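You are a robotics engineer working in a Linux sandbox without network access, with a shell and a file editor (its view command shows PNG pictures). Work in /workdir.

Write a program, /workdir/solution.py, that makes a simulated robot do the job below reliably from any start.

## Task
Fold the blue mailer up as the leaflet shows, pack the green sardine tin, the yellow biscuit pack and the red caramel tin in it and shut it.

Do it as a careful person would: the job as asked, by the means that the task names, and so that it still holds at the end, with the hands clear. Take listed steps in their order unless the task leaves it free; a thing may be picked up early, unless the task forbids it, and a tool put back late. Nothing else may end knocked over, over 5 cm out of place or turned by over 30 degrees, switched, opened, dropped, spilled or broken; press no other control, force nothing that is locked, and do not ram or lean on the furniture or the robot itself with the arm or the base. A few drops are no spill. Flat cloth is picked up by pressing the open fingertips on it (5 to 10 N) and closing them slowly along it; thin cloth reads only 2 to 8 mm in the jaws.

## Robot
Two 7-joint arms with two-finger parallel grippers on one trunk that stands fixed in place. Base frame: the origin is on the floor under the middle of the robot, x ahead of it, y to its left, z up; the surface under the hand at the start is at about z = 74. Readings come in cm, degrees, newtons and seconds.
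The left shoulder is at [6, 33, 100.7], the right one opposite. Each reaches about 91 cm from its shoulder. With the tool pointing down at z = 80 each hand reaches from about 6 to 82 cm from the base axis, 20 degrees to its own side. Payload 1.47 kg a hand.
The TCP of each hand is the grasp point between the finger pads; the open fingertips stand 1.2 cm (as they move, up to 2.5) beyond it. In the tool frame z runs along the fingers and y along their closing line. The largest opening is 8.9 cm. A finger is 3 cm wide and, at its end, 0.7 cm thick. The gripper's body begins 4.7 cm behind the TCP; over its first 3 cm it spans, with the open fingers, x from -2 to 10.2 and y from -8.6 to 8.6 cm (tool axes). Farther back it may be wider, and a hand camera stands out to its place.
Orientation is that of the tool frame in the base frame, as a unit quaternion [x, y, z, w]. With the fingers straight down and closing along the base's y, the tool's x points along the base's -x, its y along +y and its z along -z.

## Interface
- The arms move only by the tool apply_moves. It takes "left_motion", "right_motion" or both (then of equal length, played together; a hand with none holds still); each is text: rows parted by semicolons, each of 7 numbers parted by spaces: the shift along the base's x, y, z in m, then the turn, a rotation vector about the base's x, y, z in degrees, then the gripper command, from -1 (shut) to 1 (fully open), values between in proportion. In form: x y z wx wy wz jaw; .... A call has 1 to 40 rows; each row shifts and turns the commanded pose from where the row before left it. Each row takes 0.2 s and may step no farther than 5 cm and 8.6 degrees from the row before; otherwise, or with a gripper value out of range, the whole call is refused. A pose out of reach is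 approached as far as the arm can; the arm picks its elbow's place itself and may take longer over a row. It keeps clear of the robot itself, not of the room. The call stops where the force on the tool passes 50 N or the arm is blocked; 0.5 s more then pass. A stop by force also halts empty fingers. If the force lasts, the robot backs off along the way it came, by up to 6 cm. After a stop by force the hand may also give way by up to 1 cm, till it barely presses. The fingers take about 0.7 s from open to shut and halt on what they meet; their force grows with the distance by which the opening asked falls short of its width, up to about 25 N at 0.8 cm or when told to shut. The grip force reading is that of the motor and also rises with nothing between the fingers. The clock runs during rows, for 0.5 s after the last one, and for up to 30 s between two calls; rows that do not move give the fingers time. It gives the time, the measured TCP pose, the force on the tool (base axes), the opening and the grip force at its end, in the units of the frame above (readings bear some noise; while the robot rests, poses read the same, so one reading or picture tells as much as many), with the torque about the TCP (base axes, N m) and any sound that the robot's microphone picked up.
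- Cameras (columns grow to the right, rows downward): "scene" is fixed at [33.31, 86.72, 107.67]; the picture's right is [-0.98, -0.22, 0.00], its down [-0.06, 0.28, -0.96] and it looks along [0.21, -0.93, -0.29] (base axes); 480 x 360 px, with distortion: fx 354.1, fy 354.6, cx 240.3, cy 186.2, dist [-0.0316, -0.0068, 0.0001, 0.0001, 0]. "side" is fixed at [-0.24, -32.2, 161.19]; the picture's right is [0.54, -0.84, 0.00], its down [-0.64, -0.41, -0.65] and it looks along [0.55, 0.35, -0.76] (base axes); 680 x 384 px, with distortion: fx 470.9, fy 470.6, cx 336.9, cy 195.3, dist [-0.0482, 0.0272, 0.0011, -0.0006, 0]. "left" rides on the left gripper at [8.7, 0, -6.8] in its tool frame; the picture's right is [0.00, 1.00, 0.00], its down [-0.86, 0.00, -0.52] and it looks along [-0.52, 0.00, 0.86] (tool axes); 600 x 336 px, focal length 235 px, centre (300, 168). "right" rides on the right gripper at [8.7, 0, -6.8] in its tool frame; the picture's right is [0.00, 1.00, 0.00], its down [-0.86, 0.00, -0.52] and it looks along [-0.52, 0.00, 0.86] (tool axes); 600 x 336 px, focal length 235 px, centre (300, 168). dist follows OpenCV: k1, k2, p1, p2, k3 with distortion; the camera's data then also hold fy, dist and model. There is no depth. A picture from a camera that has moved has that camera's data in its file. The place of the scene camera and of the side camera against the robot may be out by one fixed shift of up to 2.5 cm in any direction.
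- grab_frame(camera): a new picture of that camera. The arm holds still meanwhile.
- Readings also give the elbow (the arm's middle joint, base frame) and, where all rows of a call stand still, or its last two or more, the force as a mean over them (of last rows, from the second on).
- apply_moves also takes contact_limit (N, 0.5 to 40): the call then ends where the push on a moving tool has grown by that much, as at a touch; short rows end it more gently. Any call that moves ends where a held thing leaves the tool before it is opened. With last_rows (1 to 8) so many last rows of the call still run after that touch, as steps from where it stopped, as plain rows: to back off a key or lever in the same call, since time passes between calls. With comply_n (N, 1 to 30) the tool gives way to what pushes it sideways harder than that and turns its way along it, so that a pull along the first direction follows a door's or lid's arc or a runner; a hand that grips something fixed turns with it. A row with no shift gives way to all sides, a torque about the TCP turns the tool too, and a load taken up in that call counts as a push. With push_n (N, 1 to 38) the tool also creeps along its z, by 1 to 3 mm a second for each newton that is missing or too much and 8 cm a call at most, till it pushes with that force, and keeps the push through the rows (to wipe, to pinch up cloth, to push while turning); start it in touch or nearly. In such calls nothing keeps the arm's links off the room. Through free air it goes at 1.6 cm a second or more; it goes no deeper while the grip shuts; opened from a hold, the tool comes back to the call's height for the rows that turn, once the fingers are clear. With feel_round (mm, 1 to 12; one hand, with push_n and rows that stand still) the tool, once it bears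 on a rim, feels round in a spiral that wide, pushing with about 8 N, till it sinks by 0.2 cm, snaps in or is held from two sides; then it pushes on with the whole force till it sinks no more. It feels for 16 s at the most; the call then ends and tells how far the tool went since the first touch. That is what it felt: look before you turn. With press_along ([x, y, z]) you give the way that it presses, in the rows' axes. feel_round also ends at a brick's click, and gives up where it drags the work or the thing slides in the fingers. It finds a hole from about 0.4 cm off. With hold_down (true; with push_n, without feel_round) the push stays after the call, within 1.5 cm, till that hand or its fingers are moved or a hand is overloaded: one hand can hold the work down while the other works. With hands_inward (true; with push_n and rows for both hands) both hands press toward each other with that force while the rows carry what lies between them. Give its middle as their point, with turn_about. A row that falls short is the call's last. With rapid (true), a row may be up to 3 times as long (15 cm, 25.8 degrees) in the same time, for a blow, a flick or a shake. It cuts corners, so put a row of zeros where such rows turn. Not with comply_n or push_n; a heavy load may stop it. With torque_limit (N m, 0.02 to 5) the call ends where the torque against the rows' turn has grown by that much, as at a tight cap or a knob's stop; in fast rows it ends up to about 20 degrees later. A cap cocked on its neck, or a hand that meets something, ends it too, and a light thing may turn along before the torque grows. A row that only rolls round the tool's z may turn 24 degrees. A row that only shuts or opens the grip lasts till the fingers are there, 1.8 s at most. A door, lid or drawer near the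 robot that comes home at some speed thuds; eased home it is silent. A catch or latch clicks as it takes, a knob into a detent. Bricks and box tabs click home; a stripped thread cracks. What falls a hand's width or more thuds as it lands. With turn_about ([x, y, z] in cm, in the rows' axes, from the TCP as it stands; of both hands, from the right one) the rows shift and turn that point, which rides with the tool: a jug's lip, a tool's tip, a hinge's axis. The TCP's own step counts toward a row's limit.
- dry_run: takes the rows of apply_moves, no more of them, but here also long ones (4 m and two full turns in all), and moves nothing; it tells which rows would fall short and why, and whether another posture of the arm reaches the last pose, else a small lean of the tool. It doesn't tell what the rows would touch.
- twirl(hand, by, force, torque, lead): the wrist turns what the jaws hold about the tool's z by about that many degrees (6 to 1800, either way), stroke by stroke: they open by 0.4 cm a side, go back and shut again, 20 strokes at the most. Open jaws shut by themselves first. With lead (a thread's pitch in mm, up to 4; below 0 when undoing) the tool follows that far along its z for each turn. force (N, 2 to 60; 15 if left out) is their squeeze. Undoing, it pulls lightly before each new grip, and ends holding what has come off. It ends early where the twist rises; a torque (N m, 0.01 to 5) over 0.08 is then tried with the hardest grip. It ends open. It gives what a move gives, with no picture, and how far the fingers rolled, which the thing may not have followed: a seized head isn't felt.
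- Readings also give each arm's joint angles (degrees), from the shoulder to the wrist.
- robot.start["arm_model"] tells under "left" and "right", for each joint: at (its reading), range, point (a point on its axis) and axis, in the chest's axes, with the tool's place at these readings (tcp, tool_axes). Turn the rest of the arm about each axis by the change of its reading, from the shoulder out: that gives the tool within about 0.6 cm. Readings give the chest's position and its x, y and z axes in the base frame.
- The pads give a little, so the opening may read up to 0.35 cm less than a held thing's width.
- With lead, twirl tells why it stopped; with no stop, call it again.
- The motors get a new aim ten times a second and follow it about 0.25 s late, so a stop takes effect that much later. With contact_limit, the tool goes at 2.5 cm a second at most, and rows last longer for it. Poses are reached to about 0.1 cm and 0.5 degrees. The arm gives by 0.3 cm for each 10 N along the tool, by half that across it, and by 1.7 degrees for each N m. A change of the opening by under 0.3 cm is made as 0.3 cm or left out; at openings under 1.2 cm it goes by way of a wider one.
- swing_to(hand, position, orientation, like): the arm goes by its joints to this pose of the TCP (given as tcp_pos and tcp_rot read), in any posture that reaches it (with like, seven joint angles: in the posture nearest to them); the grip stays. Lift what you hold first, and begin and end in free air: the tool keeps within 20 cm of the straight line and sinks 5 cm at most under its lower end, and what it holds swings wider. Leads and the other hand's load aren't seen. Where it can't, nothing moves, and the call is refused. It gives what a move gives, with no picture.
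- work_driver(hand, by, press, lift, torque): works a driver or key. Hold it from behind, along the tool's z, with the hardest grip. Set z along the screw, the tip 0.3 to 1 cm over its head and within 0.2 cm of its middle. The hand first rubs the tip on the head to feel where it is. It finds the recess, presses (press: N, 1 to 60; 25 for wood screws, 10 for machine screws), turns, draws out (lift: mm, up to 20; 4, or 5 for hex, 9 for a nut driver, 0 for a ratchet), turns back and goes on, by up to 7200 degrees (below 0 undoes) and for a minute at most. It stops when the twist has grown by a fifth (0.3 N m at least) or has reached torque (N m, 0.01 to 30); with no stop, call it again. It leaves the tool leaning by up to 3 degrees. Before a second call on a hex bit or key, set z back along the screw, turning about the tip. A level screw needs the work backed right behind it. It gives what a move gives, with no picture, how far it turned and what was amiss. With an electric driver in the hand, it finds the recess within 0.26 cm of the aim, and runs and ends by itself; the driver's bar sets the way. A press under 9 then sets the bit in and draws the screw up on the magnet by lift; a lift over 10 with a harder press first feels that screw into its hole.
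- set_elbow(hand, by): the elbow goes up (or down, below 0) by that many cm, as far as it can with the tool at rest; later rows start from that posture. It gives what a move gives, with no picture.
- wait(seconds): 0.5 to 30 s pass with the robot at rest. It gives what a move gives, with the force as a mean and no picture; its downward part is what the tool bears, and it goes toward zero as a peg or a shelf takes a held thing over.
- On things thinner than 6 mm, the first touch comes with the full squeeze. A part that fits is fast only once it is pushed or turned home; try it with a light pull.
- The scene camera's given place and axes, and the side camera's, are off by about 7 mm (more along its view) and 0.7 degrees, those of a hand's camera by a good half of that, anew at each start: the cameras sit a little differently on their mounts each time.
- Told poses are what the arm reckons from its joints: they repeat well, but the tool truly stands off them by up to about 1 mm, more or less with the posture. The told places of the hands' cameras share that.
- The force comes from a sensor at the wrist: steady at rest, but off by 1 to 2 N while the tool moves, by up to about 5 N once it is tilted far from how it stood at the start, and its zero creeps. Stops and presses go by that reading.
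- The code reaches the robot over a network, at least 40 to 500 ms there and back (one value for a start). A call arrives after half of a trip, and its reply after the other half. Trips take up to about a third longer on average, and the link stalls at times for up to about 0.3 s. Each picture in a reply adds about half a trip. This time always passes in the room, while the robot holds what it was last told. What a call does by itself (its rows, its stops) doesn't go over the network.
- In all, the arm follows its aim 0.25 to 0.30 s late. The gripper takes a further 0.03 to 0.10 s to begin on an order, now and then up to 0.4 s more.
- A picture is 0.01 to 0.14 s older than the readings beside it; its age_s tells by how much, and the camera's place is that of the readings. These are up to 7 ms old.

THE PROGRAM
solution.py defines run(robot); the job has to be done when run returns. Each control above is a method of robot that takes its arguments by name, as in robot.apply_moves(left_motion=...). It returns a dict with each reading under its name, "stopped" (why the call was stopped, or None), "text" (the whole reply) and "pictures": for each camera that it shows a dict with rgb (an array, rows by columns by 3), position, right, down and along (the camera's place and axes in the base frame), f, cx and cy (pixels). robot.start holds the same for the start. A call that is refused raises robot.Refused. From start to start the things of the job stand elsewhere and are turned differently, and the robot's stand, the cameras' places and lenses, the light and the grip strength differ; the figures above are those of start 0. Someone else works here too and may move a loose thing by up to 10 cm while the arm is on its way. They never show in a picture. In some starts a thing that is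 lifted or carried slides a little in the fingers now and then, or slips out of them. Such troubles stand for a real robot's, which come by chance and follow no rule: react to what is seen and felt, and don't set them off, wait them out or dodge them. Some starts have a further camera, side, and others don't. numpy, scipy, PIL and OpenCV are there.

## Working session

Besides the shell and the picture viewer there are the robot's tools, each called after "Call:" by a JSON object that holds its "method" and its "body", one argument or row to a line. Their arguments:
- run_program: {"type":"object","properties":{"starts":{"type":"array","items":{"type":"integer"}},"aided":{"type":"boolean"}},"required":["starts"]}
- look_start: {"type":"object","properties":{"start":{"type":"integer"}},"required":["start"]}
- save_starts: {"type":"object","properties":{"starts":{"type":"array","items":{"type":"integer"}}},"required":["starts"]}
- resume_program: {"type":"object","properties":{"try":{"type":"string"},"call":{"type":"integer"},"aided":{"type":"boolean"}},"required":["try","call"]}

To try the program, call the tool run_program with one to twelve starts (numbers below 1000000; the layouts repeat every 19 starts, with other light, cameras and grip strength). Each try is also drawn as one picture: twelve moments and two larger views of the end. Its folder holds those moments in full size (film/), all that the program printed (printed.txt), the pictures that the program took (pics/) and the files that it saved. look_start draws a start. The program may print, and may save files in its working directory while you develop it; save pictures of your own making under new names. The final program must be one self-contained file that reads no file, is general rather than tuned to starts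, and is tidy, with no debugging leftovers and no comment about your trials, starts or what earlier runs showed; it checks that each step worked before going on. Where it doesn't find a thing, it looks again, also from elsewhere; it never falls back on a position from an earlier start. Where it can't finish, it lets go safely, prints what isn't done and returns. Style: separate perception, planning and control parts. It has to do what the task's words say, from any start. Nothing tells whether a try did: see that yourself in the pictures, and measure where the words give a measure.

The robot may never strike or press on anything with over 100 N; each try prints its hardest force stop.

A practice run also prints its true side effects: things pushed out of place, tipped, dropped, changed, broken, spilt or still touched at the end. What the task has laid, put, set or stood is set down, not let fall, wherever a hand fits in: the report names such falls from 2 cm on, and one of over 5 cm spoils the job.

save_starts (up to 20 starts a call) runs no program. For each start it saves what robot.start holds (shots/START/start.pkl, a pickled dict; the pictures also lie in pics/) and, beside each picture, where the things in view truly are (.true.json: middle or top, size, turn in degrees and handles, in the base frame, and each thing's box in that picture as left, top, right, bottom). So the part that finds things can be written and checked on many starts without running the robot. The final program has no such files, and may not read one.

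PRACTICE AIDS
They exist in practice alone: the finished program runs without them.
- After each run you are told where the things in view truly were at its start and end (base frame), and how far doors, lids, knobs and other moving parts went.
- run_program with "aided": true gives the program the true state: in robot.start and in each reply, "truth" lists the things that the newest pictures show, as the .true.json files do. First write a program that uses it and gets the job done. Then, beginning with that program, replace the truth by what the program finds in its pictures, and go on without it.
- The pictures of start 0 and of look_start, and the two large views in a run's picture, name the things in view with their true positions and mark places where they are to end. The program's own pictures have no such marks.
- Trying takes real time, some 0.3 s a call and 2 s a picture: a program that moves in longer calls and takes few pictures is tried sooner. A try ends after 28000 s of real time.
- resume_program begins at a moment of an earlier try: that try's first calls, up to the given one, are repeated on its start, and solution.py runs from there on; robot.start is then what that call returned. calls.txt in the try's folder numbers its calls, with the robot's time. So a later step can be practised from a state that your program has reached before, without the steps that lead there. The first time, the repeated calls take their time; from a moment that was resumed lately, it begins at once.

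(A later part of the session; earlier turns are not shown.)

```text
truly, at the end (base frame, cm): blue mailer middle [45.2, 29.7, 74.1], turned -100.0 degrees; green sardine tin middle [36.0, -12.2, 76.0], turned 176.0 degrees; blue mailer inside top [45.6, 29.7, 74.3], turned -100.0 degrees; yellow biscuit pack middle [35.3, -21.6, 76.0], turned 176.0 degrees; red caramel tin middle [34.6, -30.9, 76.0], turned 176.0 degrees; blue mailer left inner wall middle [47.9, 45.0, 82.5], turned to 3.2 degrees (shut 90.0, open 0.0); goods board middle [35.3, -22.1, 74.5], turned 176.0 degrees; blue mailer left wall top middle [48.2, 46.4, 78.8], turned to 72.1 degrees (shut 90.0, open 0.0); blue mailer left lid wing middle [54.7, 40.7, 88.2], turned to -0.9 degrees (shut 90.0, open 0.0); blue mailer left front ear middle [43.3, 40.9, 77.9], turned to 87.5 degrees (shut 90.0, open 0.0); blue mailer left outer wall middle [47.7, 43.4, 76.3], turned to 34.7 degrees (shut 90.0, open 0.0); blue mailer right lid wing middle [50.2, 16.1, 88.2], turned to -0.0 degrees (shut 90.0, open 0.0); blue mailer left back ear middle [50.8, 39.6, 77.9], turned to 86.3 degrees (shut 90.0, open 0.0); blue mailer tuck flap middle [53.0, 28.3, 98.0], turned to 0.0 degrees (shut 90.0, open 0.0); blue mailer right wall top middle [43.3, 19.4, 81.8], turned to 73.9 degrees (shut 90.0, open 0.0); blue mailer lid middle [52.4, 28.4, 88.1], turned to -0.6 degrees (shut 90.0, open 0.0)
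truly, parts that move: blue mailer right back ear turns from 90 (shut) to 0 (open) degrees: 0 at the start, -4.9 to 149.1 on the way, 89.6 at the end; blue mailer right outer wall turns from 90 (shut) to 0 (open) degrees: 0 at the start, 0 to 90.4 on the way, 89.8 at the end; blue mailer back wall turns from 90 (shut) to 0 (open) degrees: -0 at the start, -0 to 88.4 on the way, 87.3 at the end; blue mailer right wall top turns from 90 (shut) to 0 (open) degrees: 0 at the start, -1.2 to 80.5 on the way, 73.9 at the end; blue mailer right inner wall turns from 90 (shut) to 0 (open) degrees: 0 at the start, 0 to 138.2 on the way, 105.4 at the end; blue mailer right lid wing turns from 90 (shut) to 0 (open) degrees: 0 at the start, 0 to 0 on the way, -0 at the end; blue mailer right front ear turns from 90 (shut) to 0 (open) degrees: -0 at the start, -5.6 to 150.5 on the way, 89.6 at the end; blue mailer front wall turns from 90 (shut) to 0 (open) degrees: 0 at the start, 0 to 137.7 on the way, 87.3 at the end
Setback: the left arm was stopped: stopped in row 4 (left hand): the force on the tool passed its limit at 50 N (the readings are from after the stop); the commanded pose is now the measured one.
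Setback: the left arm was stopped: stopped in row 3 (left hand): the force on the tool passed its limit at 50 N (the readings are from after the stop); the commanded pose is now the measured one.
Setback: the left arm was stopped: stopped in row 19 (left hand): the force on the tool passed its limit at 52 N (the readings are from after the stop); the commanded pose is now the measured one.
Setback: could not lock the left wall.
Not done: lock left side, place for packing, pack sardine tin, pack biscuit pack, pack caramel tin, fold lid flaps, shut lid

start 106: the program ran to its end; ended at 967 s after 448 calls; force stops 0; side effects: none; picture: runs/078_start106/film.png
truly, at the start (base frame, cm): blue mailer middle [43.6, 17.8, 74.1], turned -114.0 degrees; green sardine tin middle [39.2, -20.2, 76.0], turned -140.0 degrees; blue mailer inside top [44.0, 17.6, 74.3], turned -114.0 degrees; yellow biscuit pack middle [45.3, -27.5, 76.0], turned -140.0 degrees; red caramel tin middle [51.2, -34.6, 76.0], turned -140.0 degrees; blue mailer back wall middle [53.1, 13.5, 74.1], turned to -0.0 degrees (shut 90.0, open 0.0); blue mailer right outer wall middle [37.6, 4.5, 74.1], turned to 0.0 degrees (shut 90.0, open 0.0); blue mailer right back ear middle [47.4, 1.2, 74.1], turned to 0.0 degrees (shut 90.0, open 0.0); blue mailer right wall top middle [35.9, 0.8, 74.1], turned to 0.0 degrees (shut 90.0, open 0.0); blue mailer front wall middle [34.2, 22.1, 74.1], turned to 0.0 degrees (shut 90.0, open 0.0); blue mailer right front ear middle [28.7, 9.7, 74.1], turned to -0.0 degrees (shut 90.0, open 0.0); blue mailer lid middle [62.4, 9.2, 74.1], turned to 0.0 degrees (shut 90.0, open 0.0); blue mailer right inner wall middle [34.2, -2.9, 74.1],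 turned to 0.0 degrees (shut 90.0, open 0.0); blue mailer right lid wing middle [57.3, -2.2, 74.1], turned to 0.0 degrees (shut 90.0, open 0.0); goods board middle [45.6, -27.8, 74.5], turned -140.0 degrees; blue mailer left back ear middle [58.6, 25.8, 74.1], turned to 0.0 degrees (shut 90.0, open 0.0)
truly, at the end (base frame, cm): blue mailer middle [47.3, 19.5, 74.1], turned -95.0 degrees; green sardine tin middle [47.5, 14.0, 75.3], turned -5.0 degrees; blue mailer inside top [47.7, 19.4, 74.3], turned -95.0 degrees; yellow biscuit pack middle [47.7, 24.8, 75.3], turned 0.0 degrees; red caramel tin middle [48.1, 19.5, 75.3], turned -125.0 degrees; goods board middle [45.6, -27.8, 74.5], turned -140.0 degrees; blue mailer right wall top middle [46.3, 9.0, 81.7], turned to 82.7 degrees (shut 90.0, open 0.0); blue mailer left wall top middle [48.3, 29.9, 81.7], turned to 87.3 degrees (shut 90.0, open 0.0); blue mailer left front ear middle [44.6, 30.3, 77.8], turned to 89.6 degrees (shut 90.0, open 0.0); blue mailer right outer wall middle [46.3, 8.7, 77.9], turned to 89.7 degrees (shut 90.0, open 0.0); blue mailer right front ear middle [42.7, 9.3, 77.8], turned to 89.6 degrees (shut 90.0, open 0.0); blue mailer left outer wall middle [48.3, 30.3, 77.9], turned to 89.6 degrees (shut 90.0, open 0.0); blue mailer right lid wing middle [46.4, 9.8, 78.7], turned to 90.4 degrees (shut 90.0, open 0.0); blue mailer right inner wall middle [46.4, 9.4, 78.0], turned to 96.7 degrees (shut 90.0, open 0.0); blue mailer left inner wall middle [48.3, 29.6, 78.0], turned to 92.2 degrees (shut 90.0, open 0.0); blue mailer left lid wing middle [48.2, 28.9, 78.7], turned to 93.5 degrees (shut 90.0, open 0.0)
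truly, parts that move: blue mailer back wall turns from 90 (shut) to 0 (open) degrees: -0 at the start, -0 to 91 on the way, 91 at the end; blue mailer right outer wall turns from 90 (shut) to 0 (open) degrees: 0 at the start, 0 to 90.4 on the way, 89.7 at the end; blue mailer right back ear turns from 90 (shut) to 0 (open) degrees: 0 at the start, -5.6 to 147.4 on the way, 89.6 at the end; blue mailer right wall top turns from 90 (shut) to 0 (open) degrees: 0 at the start, -1.3 to 84.8 on the way, 82.7 at the end; blue mailer front wall turns from 90 (shut) to 0 (open) degrees: 0 at the start, 0 to 136.7 on the way, 89.3 at the end; blue mailer right front ear turns from 90 (shut) to 0 (open) degrees: -0 at the start, -4 to 148.1 on the way, 89.6 at the end; blue mailer lid turns from 90 (shut) to 0 (open) degrees: 0 at the start, -9.6 to 89.8 on the way, 89.7 at the end; blue mailer right inner wall turns from 90 (shut) to 0 (open) degrees: 0 at the start, 0 to 136.3 on the way, 96.7 at the end
The mailer is folded, packed and shut.

start 107: the program ran to its end; ended at 738 s after 296 calls; force stops 0; side effects: none; picture: runs/078_start107/film.png
truly, at the start (base frame, cm): blue mailer middle [49.9, 24.8, 74.1], turned -59.0 degrees; green sardine tin middle [48.9, -27.6, 76.0], turned -6.0 degrees; blue mailer inside top [50.3, 25.0, 74.3], turned -59.0 degrees; yellow biscuit pack middle [50.0, -18.2, 76.0], turned -6.0 degrees; red caramel tin middle [51.0, -9.0, 76.0], turned -6.0 degrees; goods board middle [50.0, -17.7, 74.5], turned -6.0 degrees; blue mailer back wall middle [58.8, 30.2, 74.1], turned to -0.0 degrees (shut 90.0, open 0.0); blue mailer front wall middle [41.0, 19.5, 74.1], turned to 0.0 degrees (shut 90.0, open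 0.0); blue mailer left outer wall middle [42.4, 37.3, 74.1], turned to 0.0 degrees (shut 90.0, open 0.0); blue mailer left back ear middle [51.7, 41.7, 74.1], turned to 0.0 degrees (shut 90.0, open 0.0); blue mailer left front ear middle [34.1, 31.1, 74.1], turned to -0.0 degrees (shut 90.0, open 0.0); blue mailer left wall top middle [40.3, 40.8, 74.1], turned to 0.0 degrees (shut 90.0, open 0.0); blue mailer right outer wall middle [57.5, 12.3, 74.1], turned to 0.0 degrees (shut 90.0, open 0.0); blue mailer right back ear middle [65.7, 18.5, 74.1], turned to 0.0 degrees (shut 90.0, open 0.0); blue mailer right front ear middle [48.1, 7.9, 74.1], turned to -0.0 degrees (shut 90.0, open 0.0); blue mailer left inner wall middle [38.2, 44.3, 74.1], turned to 0.0 degrees (shut 90.0, open 0.0)
truly, at the end (base frame, cm): blue mailer middle [70.1, 42.1, 74.1], turned -165.0 degrees; green sardine tin middle [48.9, -27.6, 76.0], turned -6.0 degrees; blue mailer inside top [70.2, 41.7, 74.3], turned -165.0 degrees; yellow biscuit pack middle [50.0, -18.2, 76.0], turned -6.0 degrees; red caramel tin middle [51.0, -9.0, 76.0], turned -6.0 degrees; goods board middle [50.0, -17.7, 74.5], turned -6.0 degrees; blue mailer right front ear middle [59.0, 42.9, 77.7], turned to 89.6 degrees (shut 90.0, open 0.0); blue mailer right wall top middle [60.0, 39.4, 81.7], turned to 86.3 degrees (shut 90.0, open 0.0); blue mailer right lid wing middle [59.7, 32.5, 88.2], turned to -0.1 degrees (shut 90.0, open 0.0); blue mailer right outer wall middle [59.6, 39.3, 77.9], turned to 89.7 degrees (shut 90.0, open 0.0); blue mailer right inner wall middle [60.3, 39.5, 78.0], turned to 93.1 degrees (shut 90.0, open 0.0); blue mailer front wall middle [68.4, 48.5, 77.9], turned to 90.8 degrees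 (shut 90.0, open 0.0); blue mailer right back ear middle [60.9, 35.9, 77.8], turned to 89.6 degrees (shut 90.0, open 0.0); blue mailer tuck flap middle [71.8, 35.9, 98.0], turned to 0.2 degrees (shut 90.0, open 0.0); blue mailer lid middle [71.8, 35.8, 88.1], turned to 1.5 degrees (shut 90.0, open 0.0)
truly, parts that move: blue mailer back wall turns from 90 (shut) to 0 (open) degrees: -0 at the start, -0 to 89.5 on the way, 89.5 at the end; blue mailer front wall turns from 90 (shut) to 0 (open) degrees: 0 at the start, 0 to 136.8 on the way, 90.8 at the end; blue mailer left outer wall turns from 90 (shut) to 0 (open) degrees: 0 at the start, 0 to 90.1 on the way, 50.2 at the end; blue mailer left back ear turns from 90 (shut) to 0 (open) degrees: 0 at the start, -5.1 to 149.2 on the way, 86.5 at the end; blue mailer left front ear turns from 90 (shut) to 0 (open) degrees: -0 at the start, -4.2 to 153.1 on the way, 87.8 at the end; blue mailer left wall top turns from 90 (shut) to 0 (open) degrees: 0 at the start, 0 to 98.8 on the way, 57.6 at the end; blue mailer right outer wall turns from 90 (shut) to 0 (open) degrees: 0 at the start, 0 to 90.4 on the way, 89.7 at the end; blue mailer right back ear turns from 90 (shut) to 0 (open) degrees: 0 at the start, -5.1 to 146.6 on the way, 89.6 at the end
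Setback: could not lock the left wall.
Setback: the mailer cannot be made out.
Setback: the mailer cannot be made out.
Setback: the mailer cannot be made out.
Not done: lock left side, place for packing, pack sardine tin, pack biscuit pack, pack caramel tin, fold lid flaps, shut lid

start 108: the program ran to its end; ended at 987 s after 470 calls; force stops 0; side effects: none; picture: runs/078_start108/film.png
truly, at the start (base frame, cm): blue mailer middle [39.9, 15.7, 74.1], turned -86.0 degrees; green sardine tin middle [55.2, -25.9, 76.0], turned 120.0 degrees; blue mailer inside top [40.3, 15.7, 74.3], turned -86.0 degrees; yellow biscuit pack middle [47.0, -30.7, 76.0], turned 120.0 degrees; red caramel tin middle [38.9, -35.3, 76.0], turned 120.0 degrees; blue mailer right back ear middle [51.1, 2.9, 74.1], turned to 0.0 degrees (shut 90.0, open 0.0); blue mailer right outer wall middle [40.9, 1.1, 74.1], turned to 0.0 degrees (shut 90.0, open 0.0); blue mailer right wall top middle [41.2, -3.0, 74.1], turned to 0.0 degrees (shut 90.0, open 0.0); blue mailer back wall middle [50.3, 16.4, 74.1], turned to -0.0 degrees (shut 90.0, open 0.0); blue mailer right inner wall middle [41.5, -7.0, 74.1], turned to 0.0 degrees (shut 90.0, open 0.0); goods board middle [46.5, -30.9, 74.5], turned 120.0 degrees; blue mailer right lid wing middle [61.4, 4.6, 74.1], turned to 0.0 degrees (shut 90.0, open 0.0); blue mailer right front ear middle [30.6, 1.5, 74.1], turned to -0.0 degrees (shut 90.0, open 0.0); blue mailer lid middle [60.5, 17.1, 74.1], turned to -0.0 degrees (shut 90.0, open 0.0); blue mailer front wall middle [29.5, 14.9, 74.1], turned to 0.0 degrees (shut 90.0, open 0.0); blue mailer left back ear middle [49.2, 29.8, 74.1], turned to 0.0 degrees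 (shut 90.0, open 0.0)
truly, at the end (base frame, cm): blue mailer middle [47.4, 18.9, 74.1], turned -96.0 degrees; green sardine tin middle [47.1, 13.5, 75.3], turned 173.0 degrees; blue mailer inside top [47.8, 18.9, 74.3], turned -96.0 degrees; yellow biscuit pack middle [47.9, 24.2, 75.3], turned -178.0 degrees; red caramel tin middle [48.0, 19.0, 75.3], turned 65.0 degrees; goods board middle [46.5, -30.9, 74.5], turned 120.0 degrees; blue mailer right wall top middle [46.3, 8.5, 81.7], turned to 83.5 degrees (shut 90.0, open 0.0); blue mailer left wall top middle [48.5, 29.4, 81.7], turned to 79.4 degrees (shut 90.0, open 0.0); blue mailer left front ear middle [44.8, 29.8, 77.8], turned to 89.6 degrees (shut 90.0, open 0.0); blue mailer right outer wall middle [46.3, 8.1, 77.9], turned to 89.7 degrees (shut 90.0, open 0.0); blue mailer right front ear middle [42.7, 8.9, 77.8], turned to 89.6 degrees (shut 90.0, open 0.0); blue mailer right inner wall middle [46.4, 8.9, 78.0], turned to 95.9 degrees (shut 90.0, open 0.0); blue mailer right lid wing middle [46.4, 9.4, 78.7], turned to 91.4 degrees (shut 90.0, open 0.0); blue mailer left outer wall middle [48.5, 29.7, 77.9], turned to 89.7 degrees (shut 90.0, open 0.0); blue mailer right back ear middle [49.9, 8.1, 77.7], turned to 89.6 degrees (shut 90.0, open 0.0); blue mailer left inner wall middle [48.4, 29.0, 78.1], turned to 99.9 degrees (shut 90.0, open 0.0)
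truly, parts that move: blue mailer right back ear turns from 90 (shut) to 0 (open) degrees: 0 at the start, -5.1 to 150 on the way, 89.6 at the end; blue mailer right outer wall turns from 90 (shut) to 0 (open) degrees: 0 at the start, 0 to 90.4 on the way, 89.7 at the end; blue mailer right wall top turns from 90 (shut) to 0 (open) degrees: 0 at the start, -1.1 to 86.8 on the way, 83.5 at the end; blue mailer back wall turns from 90 (shut) to 0 (open) degrees: -0 at the start, -0 to 91 on the way, 91 at the end; blue mailer right inner wall turns from 90 (shut) to 0 (open) degrees: 0 at the start, 0 to 137.6 on the way, 95.9 at the end; blue mailer right lid wing turns from 90 (shut) to 0 (open) degrees: 0 at the start, -19.6 to 162.8 on the way, 91.4 at the end; blue mailer right front ear turns from 90 (shut) to 0 (open) degrees: -0 at the start, -5.1 to 148.9 on the way, 89.6 at the end; blue mailer lid turns from 90 (shut) to 0 (open) degrees: -0 at the start, -9.6 to 89.9 on the way, 89.9 at the end
The mailer is folded, packed and shut.

start 109: the program ran to its end; ended at 927 s after 444 calls; force stops 0; side effects: none; picture: runs/078_start109/film.png
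truly, at the start (base frame, cm): blue mailer middle [42.0, 27.1, 74.1], turned -110.0 degrees; green sardine tin middle [36.1, -16.1, 76.0], turned -101.0 degrees; blue mailer inside top [42.3, 26.9, 74.3], turned -110.0 degrees; yellow biscuit pack middle [45.4, -17.9, 76.0], turned -101.0 degrees; red caramel tin middle [54.6, -19.7, 76.0], turned -101.0 degrees; goods board middle [45.9, -18.0, 74.5], turned -101.0 degrees; blue mailer back wall middle [51.7, 23.5, 74.1], turned to -0.0 degrees (shut 90.0, open 0.0); blue mailer front wall middle [32.2, 30.7, 74.1], turned to 0.0 degrees (shut 90.0, open 0.0); blue mailer right inner wall middle [34.1, 5.8, 74.1], turned to 0.0 degrees (shut 90.0, open 0.0); blue mailer left outer wall middle [47.0, 40.8, 74.1], turned to 0.0 degrees (shut 90.0, open 0.0); blue mailer right outer wall middle [36.9, 13.4, 74.1], turned to 0.0 degrees (shut 90.0, open 0.0); blue mailer left back ear middle [56.3, 36.2, 74.1], turned to 0.0 degrees (shut 90.0, open 0.0); blue mailer right back ear middle [46.9, 10.8, 74.1], turned to 0.0 degrees (shut 90.0, open 0.0); blue mailer right wall top middle [35.5, 9.5, 74.1], turned to 0.0 degrees (shut 90.0, open 0.0); blue mailer right lid wing middle [57.0, 8.1, 74.1], turned to 0.0 degrees (shut 90.0, open 0.0); blue mailer left front ear middle [37.0, 43.3, 74.1], turned to -0.0 degrees (shut 90.0, open 0.0)
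truly, at the end (base frame, cm): blue mailer middle [47.2, 19.2, 74.1], turned -96.0 degrees; green sardine tin middle [47.2, 13.8, 75.3], turned -6.0 degrees; blue mailer inside top [47.6, 19.1, 74.3], turned -96.0 degrees; yellow biscuit pack middle [47.8, 25.3, 75.3], turned -6.0 degrees; red caramel tin middle [47.3, 19.4, 75.3], turned -105.0 degrees; goods board middle [45.9, -18.0, 74.5], turned -101.0 degrees; blue mailer right wall top middle [46.1, 8.7, 81.7], turned to 85.7 degrees (shut 90.0, open 0.0); blue mailer left wall top middle [48.3, 29.6, 81.7], turned to 79.7 degrees (shut 90.0, open 0.0); blue mailer left front ear middle [44.6, 30.0, 77.8], turned to 89.6 degrees (shut 90.0, open 0.0); blue mailer right outer wall middle [46.1, 8.4, 77.9], turned to 89.7 degrees (shut 90.0, open 0.0); blue mailer left outer wall middle [48.3, 30.0, 77.9], turned to 89.7 degrees (shut 90.0, open 0.0); blue mailer right inner wall middle [46.1, 9.1, 78.0], turned to 93.7 degrees (shut 90.0, open 0.0); blue mailer right lid wing middle [46.2, 9.6, 78.7], turned to 91.4 degrees (shut 90.0, open 0.0); blue mailer left inner wall middle [48.2, 29.3, 78.1], turned to 99.6 degrees (shut 90.0, open 0.0); blue mailer left lid wing middle [48.2, 28.7, 78.7], turned to 91.7 degrees (shut 90.0, open 0.0); blue mailer right back ear middle [49.7, 8.4, 77.7], turned to 89.6 degrees (shut 90.0, open 0.0)
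truly, parts that move: blue mailer back wall turns from 90 (shut) to 0 (open) degrees: -0 at the start, -0 to 91 on the way, 91 at the end; blue mailer front wall turns from 90 (shut) to 0 (open) degrees: 0 at the start, 0 to 136.8 on the way, 89.3 at the end; blue mailer right inner wall turns from 90 (shut) to 0 (open) degrees: 0 at the start, 0 to 137.7 on the way, 93.7 at the end; blue mailer left outer wall turns from 90 (shut) to 0 (open) degrees: 0 at the start, 0 to 90.4 on the way, 89.7 at the end; blue mailer right outer wall turns from 90 (shut) to 0 (open) degrees: 0 at the start, 0 to 90.4 on the way, 89.7 at the end; blue mailer left back ear turns from 90 (shut) to 0 (open) degrees: 0 at the start, -4.9 to 150.1 on the way, 89.6 at the end; blue mailer right back ear turns from 90 (shut) to 0 (open) degrees: 0 at the start, -4.9 to 145.2 on the way, 89.6 at the end; blue mailer right wall top turns from 90 (shut) to 0 (open) degrees: 0 at the start, -1.1 to 88.2 on the way, 85.7 at the end
The mailer is folded, packed and shut.
```

View /workdir/runs/078_start107/film.png

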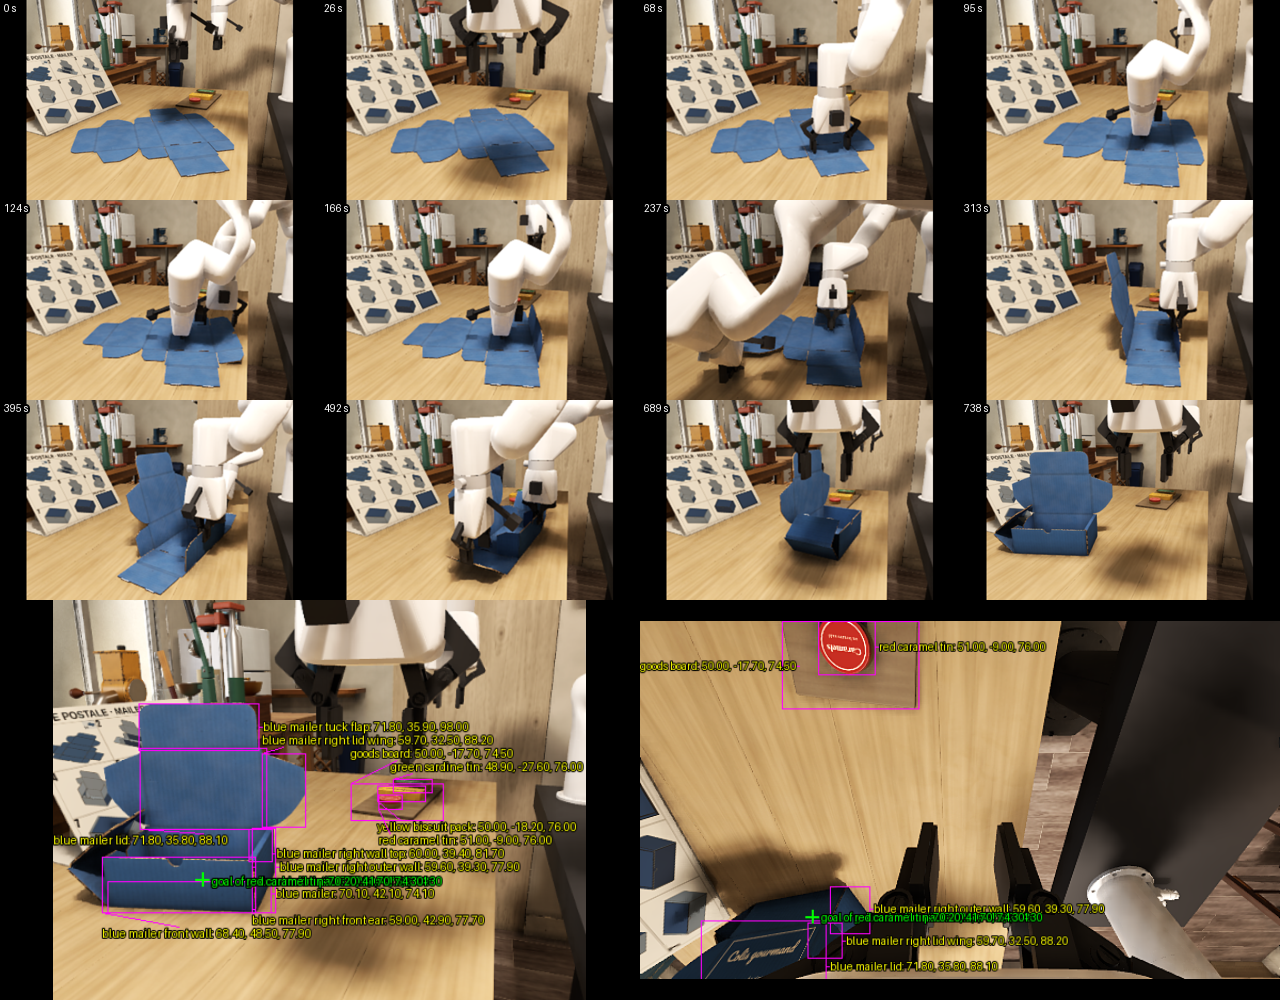

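```bash
cd /workdir; ls runs/078_start107 | head; ls runs/078_start107/pics | wc -l; sed -n 225,262p runs/078_start107/calls.txt | cut -c1-200; cp -r src /tmp/src_078
```

```text
calls.txt
film
film.png
pics
printed.txt
solution.py
90
225 586.2 s apply_moves
226 588.0 s swing_to
227 590.9 s apply_moves
228 592.8 s apply_moves
229 597.6 s apply_moves
230 599.5 s apply_moves
231 601.2 s apply_moves
232 604.6 s swing_to
233 604.9 s grab_frame
234 607.6 s swing_to
235 611.3 s apply_moves
236 617.0 s apply_moves
237 622.2 s apply_moves
238 622.5 s grab_frame
239 625.0 s apply_moves
240 627.2 s apply_moves
241 629.9 s apply_moves
242 632.0 s apply_moves
243 633.6 s apply_moves
244 636.3 s apply_moves
245 638.4 s apply_moves
246 640.0 s apply_moves
247 642.1 s apply_moves
248 643.9 s apply_moves
249 646.0 s apply_moves
250 647.7 s apply_moves
251 650.1 s apply_moves
252 651.4 s apply_moves
253 653.7 s apply_moves
254 655.3 s apply_moves
255 658.1 s apply_moves
256 659.4 s apply_moves
257 661.5 s apply_moves
258 663.1 s apply_moves
259 665.9 s apply_moves
260 667.0 s apply_moves
261 669.2 s apply_moves
262 671.3 s apply_moves
```

```bash
cd /workdir; ./B place_for_packing; tail -2 solution.py
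```

```text
UNTIL = 'place_for_packing'
RESUME = None
```

Call:
{"method": "run_program", "body": {
  "starts": [103,105,107],
  "aided": true
}}

```text
start 103: the program ran to its end; ended at 689 s after 323 calls; force stops 0; side effects: gift mailer right side is still touched; gift mailer right inner is still touched; picture: runs/079_start103/film.png
truly, at the start (base frame, cm): blue mailer middle [48.8, 22.8, 74.1], turned -125.0 degrees; green sardine tin middle [59.4, -20.6, 76.0], turned 138.0 degrees; blue mailer inside top [49.1, 22.6, 74.3], turned -125.0 degrees; yellow biscuit pack middle [53.0, -27.6, 76.0], turned 138.0 degrees; red caramel tin middle [46.8, -34.5, 76.0], turned 138.0 degrees; blue mailer front wall middle [40.3, 28.8, 74.1], turned to 0.0 degrees (shut 90.0, open 0.0); blue mailer right outer wall middle [40.4, 10.8, 74.1], turned to -0.0 degrees (shut 90.0, open 0.0); blue mailer right front ear middle [32.6, 17.6, 74.1], turned to -0.0 degrees (shut 90.0, open 0.0); blue mailer back wall middle [57.3, 16.8, 74.1], turned to -0.0 degrees (shut 90.0, open 0.0); goods board middle [52.7, -28.0, 74.5], turned 138.0 degrees; blue mailer right wall top middle [38.0, 7.5, 74.1], turned to 0.0 degrees (shut 90.0, open 0.0); blue mailer right back ear middle [49.4, 5.8, 74.1], turned to 0.0 degrees (shut 90.0, open 0.0); blue mailer left outer wall middle [57.2, 34.7, 74.1], turned to 0.0 degrees (shut 90.0, open 0.0); blue mailer left front ear middle [48.1, 39.8, 74.1], turned to -0.0 degrees (shut 90.0, open 0.0); blue mailer right inner wall middle [35.7, 4.2, 74.1], turned to 0.0 degrees (shut 90.0, open 0.0); blue mailer left back ear middle [65.0, 28.0, 74.1], turned to 0.0 degrees (shut 90.0, open 0.0)
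truly, at the end (base frame, cm): blue mailer middle [44.1, 30.3, 74.2], turned -99.0 degrees; green sardine tin middle [59.4, -20.6, 76.0], turned 138.0 degrees; blue mailer inside top [44.5, 30.2, 74.3], turned -99.0 degrees; yellow biscuit pack middle [53.0, -27.6, 76.0], turned 138.0 degrees; red caramel tin middle [46.8, -34.5, 76.0], turned 138.0 degrees; blue mailer right wall top middle [42.6, 19.9, 81.7], turned to 79.6 degrees (shut 90.0, open 0.0); blue mailer right front ear middle [39.0, 20.4, 77.7], turned to 89.6 degrees (shut 90.0, open 0.0); blue mailer right inner wall middle [42.6, 20.2, 78.1], turned to 100.7 degrees (shut 90.0, open 0.0); blue mailer right outer wall middle [42.5, 19.5, 77.9], turned to 89.8 degrees (shut 90.0, open 0.0); blue mailer right back ear middle [46.2, 19.3, 77.8], turned to 89.6 degrees (shut 90.0, open 0.0); blue mailer front wall middle [37.6, 31.3, 77.9], turned to 90.7 degrees (shut 90.0, open 0.0); blue mailer right lid wing middle [49.1, 16.8, 88.2], turned to -0.0 degrees (shut 90.0, open 0.0); blue mailer back wall middle [50.8, 29.3, 77.9], turned to 89.1 degrees (shut 90.0, open 0.0); blue mailer lid middle [51.0, 29.2, 88.1], turned to -0.6 degrees (shut 90.0, open 0.0); blue mailer left inner wall middle [45.7, 40.3, 78.1], turned to 99.5 degrees (shut 90.0, open 0.0); blue mailer left wall top middle [45.7, 40.7, 81.7], turned to 79.8 degrees (shut 90.0, open 0.0)
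truly, parts that move: blue mailer front wall turns from 90 (shut) to 0 (open) degrees: 0 at the start, 0 to 136.8 on the way, 90.7 at the end; blue mailer right outer wall turns from 90 (shut) to 0 (open) degrees: -0 at the start, -0 to 90.4 on the way, 89.8 at the end; blue mailer right front ear turns from 90 (shut) to 0 (open) degrees: -0 at the start, -4.2 to 149.8 on the way, 89.6 at the end; blue mailer back wall turns from 90 (shut) to 0 (open) degrees: -0 at the start, -0 to 89.1 on the way, 89.1 at the end; blue mailer right wall top turns from 90 (shut) to 0 (open) degrees: 0 at the start, -0.2 to 80.3 on the way, 79.6 at the end; blue mailer right back ear turns from 90 (shut) to 0 (open) degrees: 0 at the start, -5.1 to 148.3 on the way, 89.6 at the end; blue mailer left outer wall turns from 90 (shut) to 0 (open) degrees: 0 at the start, 0 to 90.4 on the way, 89.7 at the end; blue mailer left front ear turns from 90 (shut) to 0 (open) degrees: -0 at the start, -4.2 to 151.4 on the way, 89.6 at the end
Setback: could not lift the front off the table.

start 105: the program ran to its end; ended at 595 s after 261 calls; force stops 0; side effects: gift mailer right side is still touched; gift mailer right inner is still touched; picture: runs/079_start105/film.png
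truly, at the start (base frame, cm): blue mailer middle [42.2, 24.0, 74.1], turned -114.0 degrees; green sardine tin middle [36.0, -12.2, 76.0], turned 176.0 degrees; blue mailer inside top [42.5, 23.8, 74.3], turned -114.0 degrees; yellow biscuit pack middle [35.3, -21.6, 76.0], turned 176.0 degrees; red caramel tin middle [34.6, -30.9, 76.0], turned 176.0 degrees; goods board middle [35.3, -22.1, 74.5], turned 176.0 degrees; blue mailer right back ear middle [46.0, 7.4, 74.1], turned to 0.0 degrees (shut 90.0, open 0.0); blue mailer right outer wall middle [36.1, 10.7, 74.1], turned to 0.0 degrees (shut 90.0, open 0.0); blue mailer back wall middle [51.6, 19.7, 74.1], turned to -0.0 degrees (shut 90.0, open 0.0); blue mailer right wall top middle [34.5, 6.9, 74.1], turned to 0.0 degrees (shut 90.0, open 0.0); blue mailer right inner wall middle [32.8, 3.3, 74.1], turned to 0.0 degrees (shut 90.0, open 0.0); blue mailer right lid wing middle [55.9, 4.0, 74.1], turned to 0.0 degrees (shut 90.0, open 0.0); blue mailer right front ear middle [27.2, 15.9, 74.1], turned to -0.0 degrees (shut 90.0, open 0.0); blue mailer front wall middle [32.7, 28.2, 74.1], turned to 0.0 degrees (shut 90.0, open 0.0); blue mailer lid middle [61.0, 15.5, 74.1], turned to 0.0 degrees (shut 90.0, open 0.0); blue mailer left back ear middle [57.1, 32.1, 74.1], turned to 0.0 degrees (shut 90.0, open 0.0)
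truly, at the end (base frame, cm): blue mailer middle [44.1, 30.4, 74.1], turned -99.0 degrees; green sardine tin middle [36.0, -12.2, 76.0], turned 176.0 degrees; blue mailer inside top [44.5, 30.4, 74.3], turned -99.0 degrees; yellow biscuit pack middle [35.3, -21.6, 76.0], turned 176.0 degrees; red caramel tin middle [34.6, -30.9, 76.0], turned 176.0 degrees; blue mailer right wall top middle [42.5, 20.0, 81.7], turned to 87.5 degrees (shut 90.0, open 0.0); blue mailer right front ear middle [38.9, 20.6, 77.7], turned to 89.6 degrees (shut 90.0, open 0.0); blue mailer right inner wall middle [42.5, 20.4, 78.0], turned to 92.9 degrees (shut 90.0, open 0.0); blue mailer right outer wall middle [42.4, 19.7, 77.9], turned to 89.7 degrees (shut 90.0, open 0.0); blue mailer right back ear middle [46.1, 19.5, 77.8], turned to 89.6 degrees (shut 90.0, open 0.0); blue mailer front wall middle [37.6, 31.4, 77.9], turned to 90.8 degrees (shut 90.0, open 0.0); blue mailer right lid wing middle [49.0, 17.0, 88.2], turned to -0.1 degrees (shut 90.0, open 0.0); blue mailer back wall middle [50.7, 29.4, 77.9], turned to 89.1 degrees (shut 90.0, open 0.0); blue mailer lid middle [51.0, 29.4, 88.1], turned to -0.7 degrees (shut 90.0, open 0.0); blue mailer left inner wall middle [45.7, 40.4, 78.1], turned to 100.1 degrees (shut 90.0, open 0.0); blue mailer left wall top middle [45.7, 40.8, 81.7], turned to 79.3 degrees (shut 90.0, open 0.0)
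truly, parts that move: blue mailer right back ear turns from 90 (shut) to 0 (open) degrees: 0 at the start, -5.1 to 147.5 on the way, 89.6 at the end; blue mailer right outer wall turns from 90 (shut) to 0 (open) degrees: 0 at the start, 0 to 90.4 on the way, 89.7 at the end; blue mailer back wall turns from 90 (shut) to 0 (open) degrees: -0 at the start, -0 to 89.1 on the way, 89.1 at the end; blue mailer right wall top turns from 90 (shut) to 0 (open) degrees: 0 at the start, -1.2 to 87.7 on the way, 87.5 at the end; blue mailer right inner wall turns from 90 (shut) to 0 (open) degrees: 0 at the start, 0 to 138.4 on the way, 92.9 at the end; blue mailer right lid wing turns from 90 (shut) to 0 (open) degrees: 0 at the start, -0.1 to 0 on the way, -0.1 at the end; blue mailer right front ear turns from 90 (shut) to 0 (open) degrees: -0 at the start, -4.8 to 149.7 on the way, 89.6 at the end; blue mailer front wall turns from 90 (shut) to 0 (open) degrees: 0 at the start, 0 to 137.2 on the way, 90.8 at the end

start 107: the program ran to its end; ended at 641 s after 248 calls; force stops 0; side effects: gift mailer right side is still touched; gift mailer right inner is still touched; picture: runs/079_start107/film.png
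truly, at the start (base frame, cm): blue mailer middle [49.9, 24.8, 74.1], turned -59.0 degrees; green sardine tin middle [48.9, -27.6, 76.0], turned -6.0 degrees; blue mailer inside top [50.3, 25.0, 74.3], turned -59.0 degrees; yellow biscuit pack middle [50.0, -18.2, 76.0], turned -6.0 degrees; red caramel tin middle [51.0, -9.0, 76.0], turned -6.0 degrees; goods board middle [50.0, -17.7, 74.5], turned -6.0 degrees; blue mailer back wall middle [58.8, 30.2, 74.1], turned to -0.0 degrees (shut 90.0, open 0.0); blue mailer front wall middle [41.0, 19.5, 74.1], turned to 0.0 degrees (shut 90.0, open 0.0); blue mailer left outer wall middle [42.4, 37.3, 74.1], turned to 0.0 degrees (shut 90.0, open 0.0); blue mailer left back ear middle [51.7, 41.7, 74.1], turned to 0.0 degrees (shut 90.0, open 0.0); blue mailer left front ear middle [34.1, 31.1, 74.1], turned to -0.0 degrees (shut 90.0, open 0.0); blue mailer left wall top middle [40.3, 40.8, 74.1], turned to 0.0 degrees (shut 90.0, open 0.0); blue mailer right outer wall middle [57.5, 12.3, 74.1], turned to 0.0 degrees (shut 90.0, open 0.0); blue mailer right back ear middle [65.7, 18.5, 74.1], turned to 0.0 degrees (shut 90.0, open 0.0); blue mailer right front ear middle [48.1, 7.9, 74.1], turned to -0.0 degrees (shut 90.0, open 0.0); blue mailer left inner wall middle [38.2, 44.3, 74.1], turned to 0.0 degrees (shut 90.0, open 0.0)
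truly, at the end (base frame, cm): blue mailer middle [44.2, 30.2, 74.2], turned -99.0 degrees; green sardine tin middle [48.9, -27.6, 76.0], turned -6.0 degrees; blue mailer inside top [44.6, 30.2, 74.3], turned -99.0 degrees; yellow biscuit pack middle [50.0, -18.2, 76.0], turned -6.0 degrees; red caramel tin middle [51.0, -9.0, 76.0], turned -6.0 degrees; blue mailer right wall top middle [42.6, 19.8, 81.7], turned to 86.6 degrees (shut 90.0, open 0.0); blue mailer right front ear middle [39.1, 20.4, 77.7], turned to 89.6 degrees (shut 90.0, open 0.0); blue mailer right inner wall middle [42.7, 20.2, 78.0], turned to 93.7 degrees (shut 90.0, open 0.0); blue mailer right outer wall middle [42.6, 19.5, 77.9], turned to 89.7 degrees (shut 90.0, open 0.0); blue mailer right back ear middle [46.2, 19.3, 77.8], turned to 89.6 degrees (shut 90.0, open 0.0); blue mailer front wall middle [37.7, 31.2, 77.9], turned to 90.8 degrees (shut 90.0, open 0.0); blue mailer right lid wing middle [49.1, 16.8, 88.2], turned to -0.1 degrees (shut 90.0, open 0.0); blue mailer back wall middle [50.8, 29.2, 77.9], turned to 89.2 degrees (shut 90.0, open 0.0); blue mailer lid middle [51.0, 29.2, 88.1], turned to -0.6 degrees (shut 90.0, open 0.0); blue mailer left inner wall middle [45.7, 40.3, 78.1], turned to 99.2 degrees (shut 90.0, open 0.0); blue mailer left wall top middle [45.8, 40.6, 81.7], turned to 80.2 degrees (shut 90.0, open 0.0)
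truly, parts that move: blue mailer back wall turns from 90 (shut) to 0 (open) degrees: -0 at the start, -0 to 89.5 on the way, 89.2 at the end; blue mailer front wall turns from 90 (shut) to 0 (open) degrees: 0 at the start, 0 to 137.5 on the way, 90.8 at the end; blue mailer left outer wall turns from 90 (shut) to 0 (open) degrees: 0 at the start, 0 to 90.4 on the way, 89.7 at the end; blue mailer left back ear turns from 90 (shut) to 0 (open) degrees: 0 at the start, -5.2 to 150.9 on the way, 89.6 at the end; blue mailer left front ear turns from 90 (shut) to 0 (open) degrees: -0 at the start, -5.2 to 150.9 on the way, 89.6 at the end; blue mailer left wall top turns from 90 (shut) to 0 (open) degrees: 0 at the start, -1.3 to 81 on the way, 80.2 at the end; blue mailer right outer wall turns from 90 (shut) to 0 (open) degrees: 0 at the start, 0 to 90.4 on the way, 89.7 at the end; blue mailer right back ear turns from 90 (shut) to 0 (open) degrees: 0 at the start, -5.2 to 149.1 on the way, 89.6 at the end
```

```bash
cd /workdir; ls runs/078_start107/pics | grep png | tail -22 | tr '\n' ' '; echo; ls runs/078_start105/pics | grep png | tail -32 | tr '\n' ' '; echo; grep -n grab runs/078_start105/calls.txt | tail -24 | cut -d: -f2 | tr '\n' ';'; echo;  grep -n grab runs/078_start107/calls.txt | tail -18 | cut -d: -f2 | tr '\n' ';'; echo; ./V 079_start107 222 250 150
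```

```text
175_right.png 181_right.png 195_left.png 209_left.png 224_left.png 229_left.png 240_right.png 246_right.png 276_left.png 282_left.png 315_left.png 316_right.png 317_scene.png 322_left.png 323_right.png 324_scene.png 326_left.png 328_left.png 330_left.png 332_left.png 337_left.png 338_right.png 
092_right.png 102_left.png 119_left.png 141_left.png 155_right.png 169_right.png 184_right.png 189_right.png 203_left.png 216_left.png 231_left.png 237_left.png 248_right.png 253_right.png 285_left.png 300_left.png 301_right.png 303_left.png 305_right.png 314_left.png 319_left.png 329_left.png 330_right.png 332_left.png 334_right.png 342_left.png 356_left.png 357_right.png 359_left.png 361_right.png 370_left.png 375_left.png 
169 421.2 s grab_frame;181 452.1 s grab_frame;195 473.8 s grab_frame;200 485.2 s grab_frame;210 509.4 s grab_frame;215 523.6 s grab_frame;245 570.8 s grab_frame;259 606.5 s grab_frame;260 606.6 s grab_frame;262 609.3 s grab_frame;264 615.4 s grab_frame;272 628.7 s grab_frame;277 643.5 s grab_frame;286 663.1 s grab_frame;287 663.2 s grab_frame;289 665.7 s grab_frame;291 671.8 s grab_frame;299 686.6 s grab_frame;312 719.9 s grab_frame;313 720.0 s grab_frame;315 722.5 s grab_frame;317 728.6 s grab_frame;325 741.8 s grab_frame;330 756.4 s grab_frame;
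184 497.4 s grab_frame;189 510.4 s grab_frame;199 535.5 s grab_frame;204 550.5 s grab_frame;233 604.9 s grab_frame;238 622.5 s grab_frame;269 689.6 s grab_frame;270 690.1 s grab_frame;271 690.9 s grab_frame;276 699.6 s grab_frame;277 700.1 s grab_frame;278 701.1 s grab_frame;280 705.1 s grab_frame;282 709.0 s grab_frame;284 714.0 s grab_frame;286 719.6 s grab_frame;291 731.2 s grab_frame;292 731.7 s grab_frame;
#222 lock_r l:(10.9,.1,13.0) f(0,0,0) w6.48
#223 lock_r l:(26.0,-10.0,22.0) f(0,0,0) w6.48
==== lock_left_side at #223 t=587 real=1339
#224 hold r:(26.0,-10.0,22.0) f(0,0,0) q[48,-3,10,117,0,65,-113]
#225 hold r:(10.4,-2.5,14.1) f(0,0,0) w4.00
#226 hold r:(10.4,-2.5,14.0) f(0,0,0) w4.00
#227 hold r:(10.5,-2.6,4.2) f(0,0,0) w4.00
#228 hold r:(10.5,-2.6,4.1) f(0,0,0) w0.96 | box(44.1,30.0,74.2) y-99 t0 
#229 hold r:(10.3,-2.5,4.1) f(4,-3,11) w0.96
#230 look l:(22.0,-8.0,25.3) f(0,0,0) q[-33,-17,2,126,0,70,125] r:f(3,-2,9)
 fit#231 0.87 n198 err(.07,.05) 0.2 rt 80/87 ri 101/94 (0.1s)
#232 lock_s l:(26.1,-10.0,22.4) f(0,0,0) q[9,2,-54,112,13,84,123] r:f(3,-1,9)
#233 lock_s l:(28.0,.1,4.5) f(0,0,0) w0.00 r:f(3,-1,10)
#234 lock_s l:(11.6,.0,11.8) f(0,0,0) r:f(2,-2,10) | lfe=90 lbe=90 lo=89 lt=8 li=33 
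#235 lock_s l:(10.1,.1,4.6) f(-4,0,5) w2.16 r:f(2,-2,11) | lt=15 li=139 
#237 lock_s l:(10.3,.2,2.3) f(1,1,0) w1.76 r:f(2,-2,11) | lt=43 li=127 !! r6 LEFT
#238 lock_s l:(10.4,.2,1.7) f(-1,1,0) w1.68 r:f(1,-1,10) | lt=46 !! r2 LEFT
#239 lock_s l:(10.4,.2,1.6) f(-2,1,3) w1.64 r:f(1,-1,10)
#240 lock_s l:(10.7,.1,1.5) f(3,1,2) w1.04 r:f(1,-1,10) | lt=57 li=122 
#241 lock_s l:(10.7,.1,1.1) f(2,-1,7) w0.96 r:f(1,-1,10) | lt=60 
#242 lock_s l:(10.7,.1,.9) f(-1,-2,10) w0.92 r:f(1,-1,9) | li=119 
#243 lock_s l:(10.7,.1,.8) f(0,-3,16) w0.92 r:f(0,0,9) | lt=61 
#244 lock_s l:(10.7,.2,.7) f(-2,-1,19) w0.92 r:f(0,0,9) | lt=72 li=108 
#245 lock_s l:(10.8,.2,.6) f(-1,-3,23) w0.92 r:f(0,0,9) | lt=81 li=99 !! heard: click, click
#246 lock_s l:(10.5,-.1,1.4) f(0,0,0) w4.00 r:f(1,-1,10)
#247 lock_l l:(10.5,-.1,13.1) f(0,0,0) w4.00 r:f(1,-1,10)
#248 lock_l l:(26.0,-10.0,22.0) f(0,0,0) w4.00 r:f(1,0,10)
==== place_for_packing at #248 t=641 real=1470
```

```bash
cd /workdir; sed -n 232,262p runs/078_start105/calls.txt | tr '\n' ';'; python3 - <<'EOF'
import cv2,numpy as np
def L(r,n): return cv2.resize(cv2.imread(f'/workdir/runs/{r}/pics/{n}.png'),(600,336))
a=[L('078_start107','276_left'),L('078_start107','282_left'),L('078_start105','285_left'),L('078_start105','300_left'),cv2.imread('/workdir/runs/079_start107/p236_left.png'),L('078_start107','315_left')]
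cv2.imwrite('/tmp/m.png',np.vstack([np.hstack(a[i:i+2]) for i in (0,2,4)]))
EOF
```

```text
232 546.5 s apply_moves;233 547.9 s apply_moves;234 550.5 s apply_moves;235 551.6 s apply_moves;236 552.4 s apply_moves;237 555.0 s apply_moves;238 557.3 s swing_to;239 559.1 s apply_moves;240 559.9 s apply_moves;241 564.5 s apply_moves;242 566.1 s apply_moves;243 567.5 s apply_moves;244 570.7 s swing_to;245 570.8 s grab_frame;246 573.1 s swing_to;247 576.0 s apply_moves;248 580.7 s apply_moves;249 585.2 s apply_moves;250 586.9 s apply_moves;251 588.3 s apply_moves;252 590.1 s apply_moves;253 592.1 s apply_moves;254 595.4 s swing_to;255 596.9 s apply_moves;256 598.7 s apply_moves;257 601.1 s apply_moves;258 606.5 s swing_to;259 606.5 s grab_frame;260 606.6 s grab_frame;261 609.2 s swing_to;262 609.3 s grab_frame;
```

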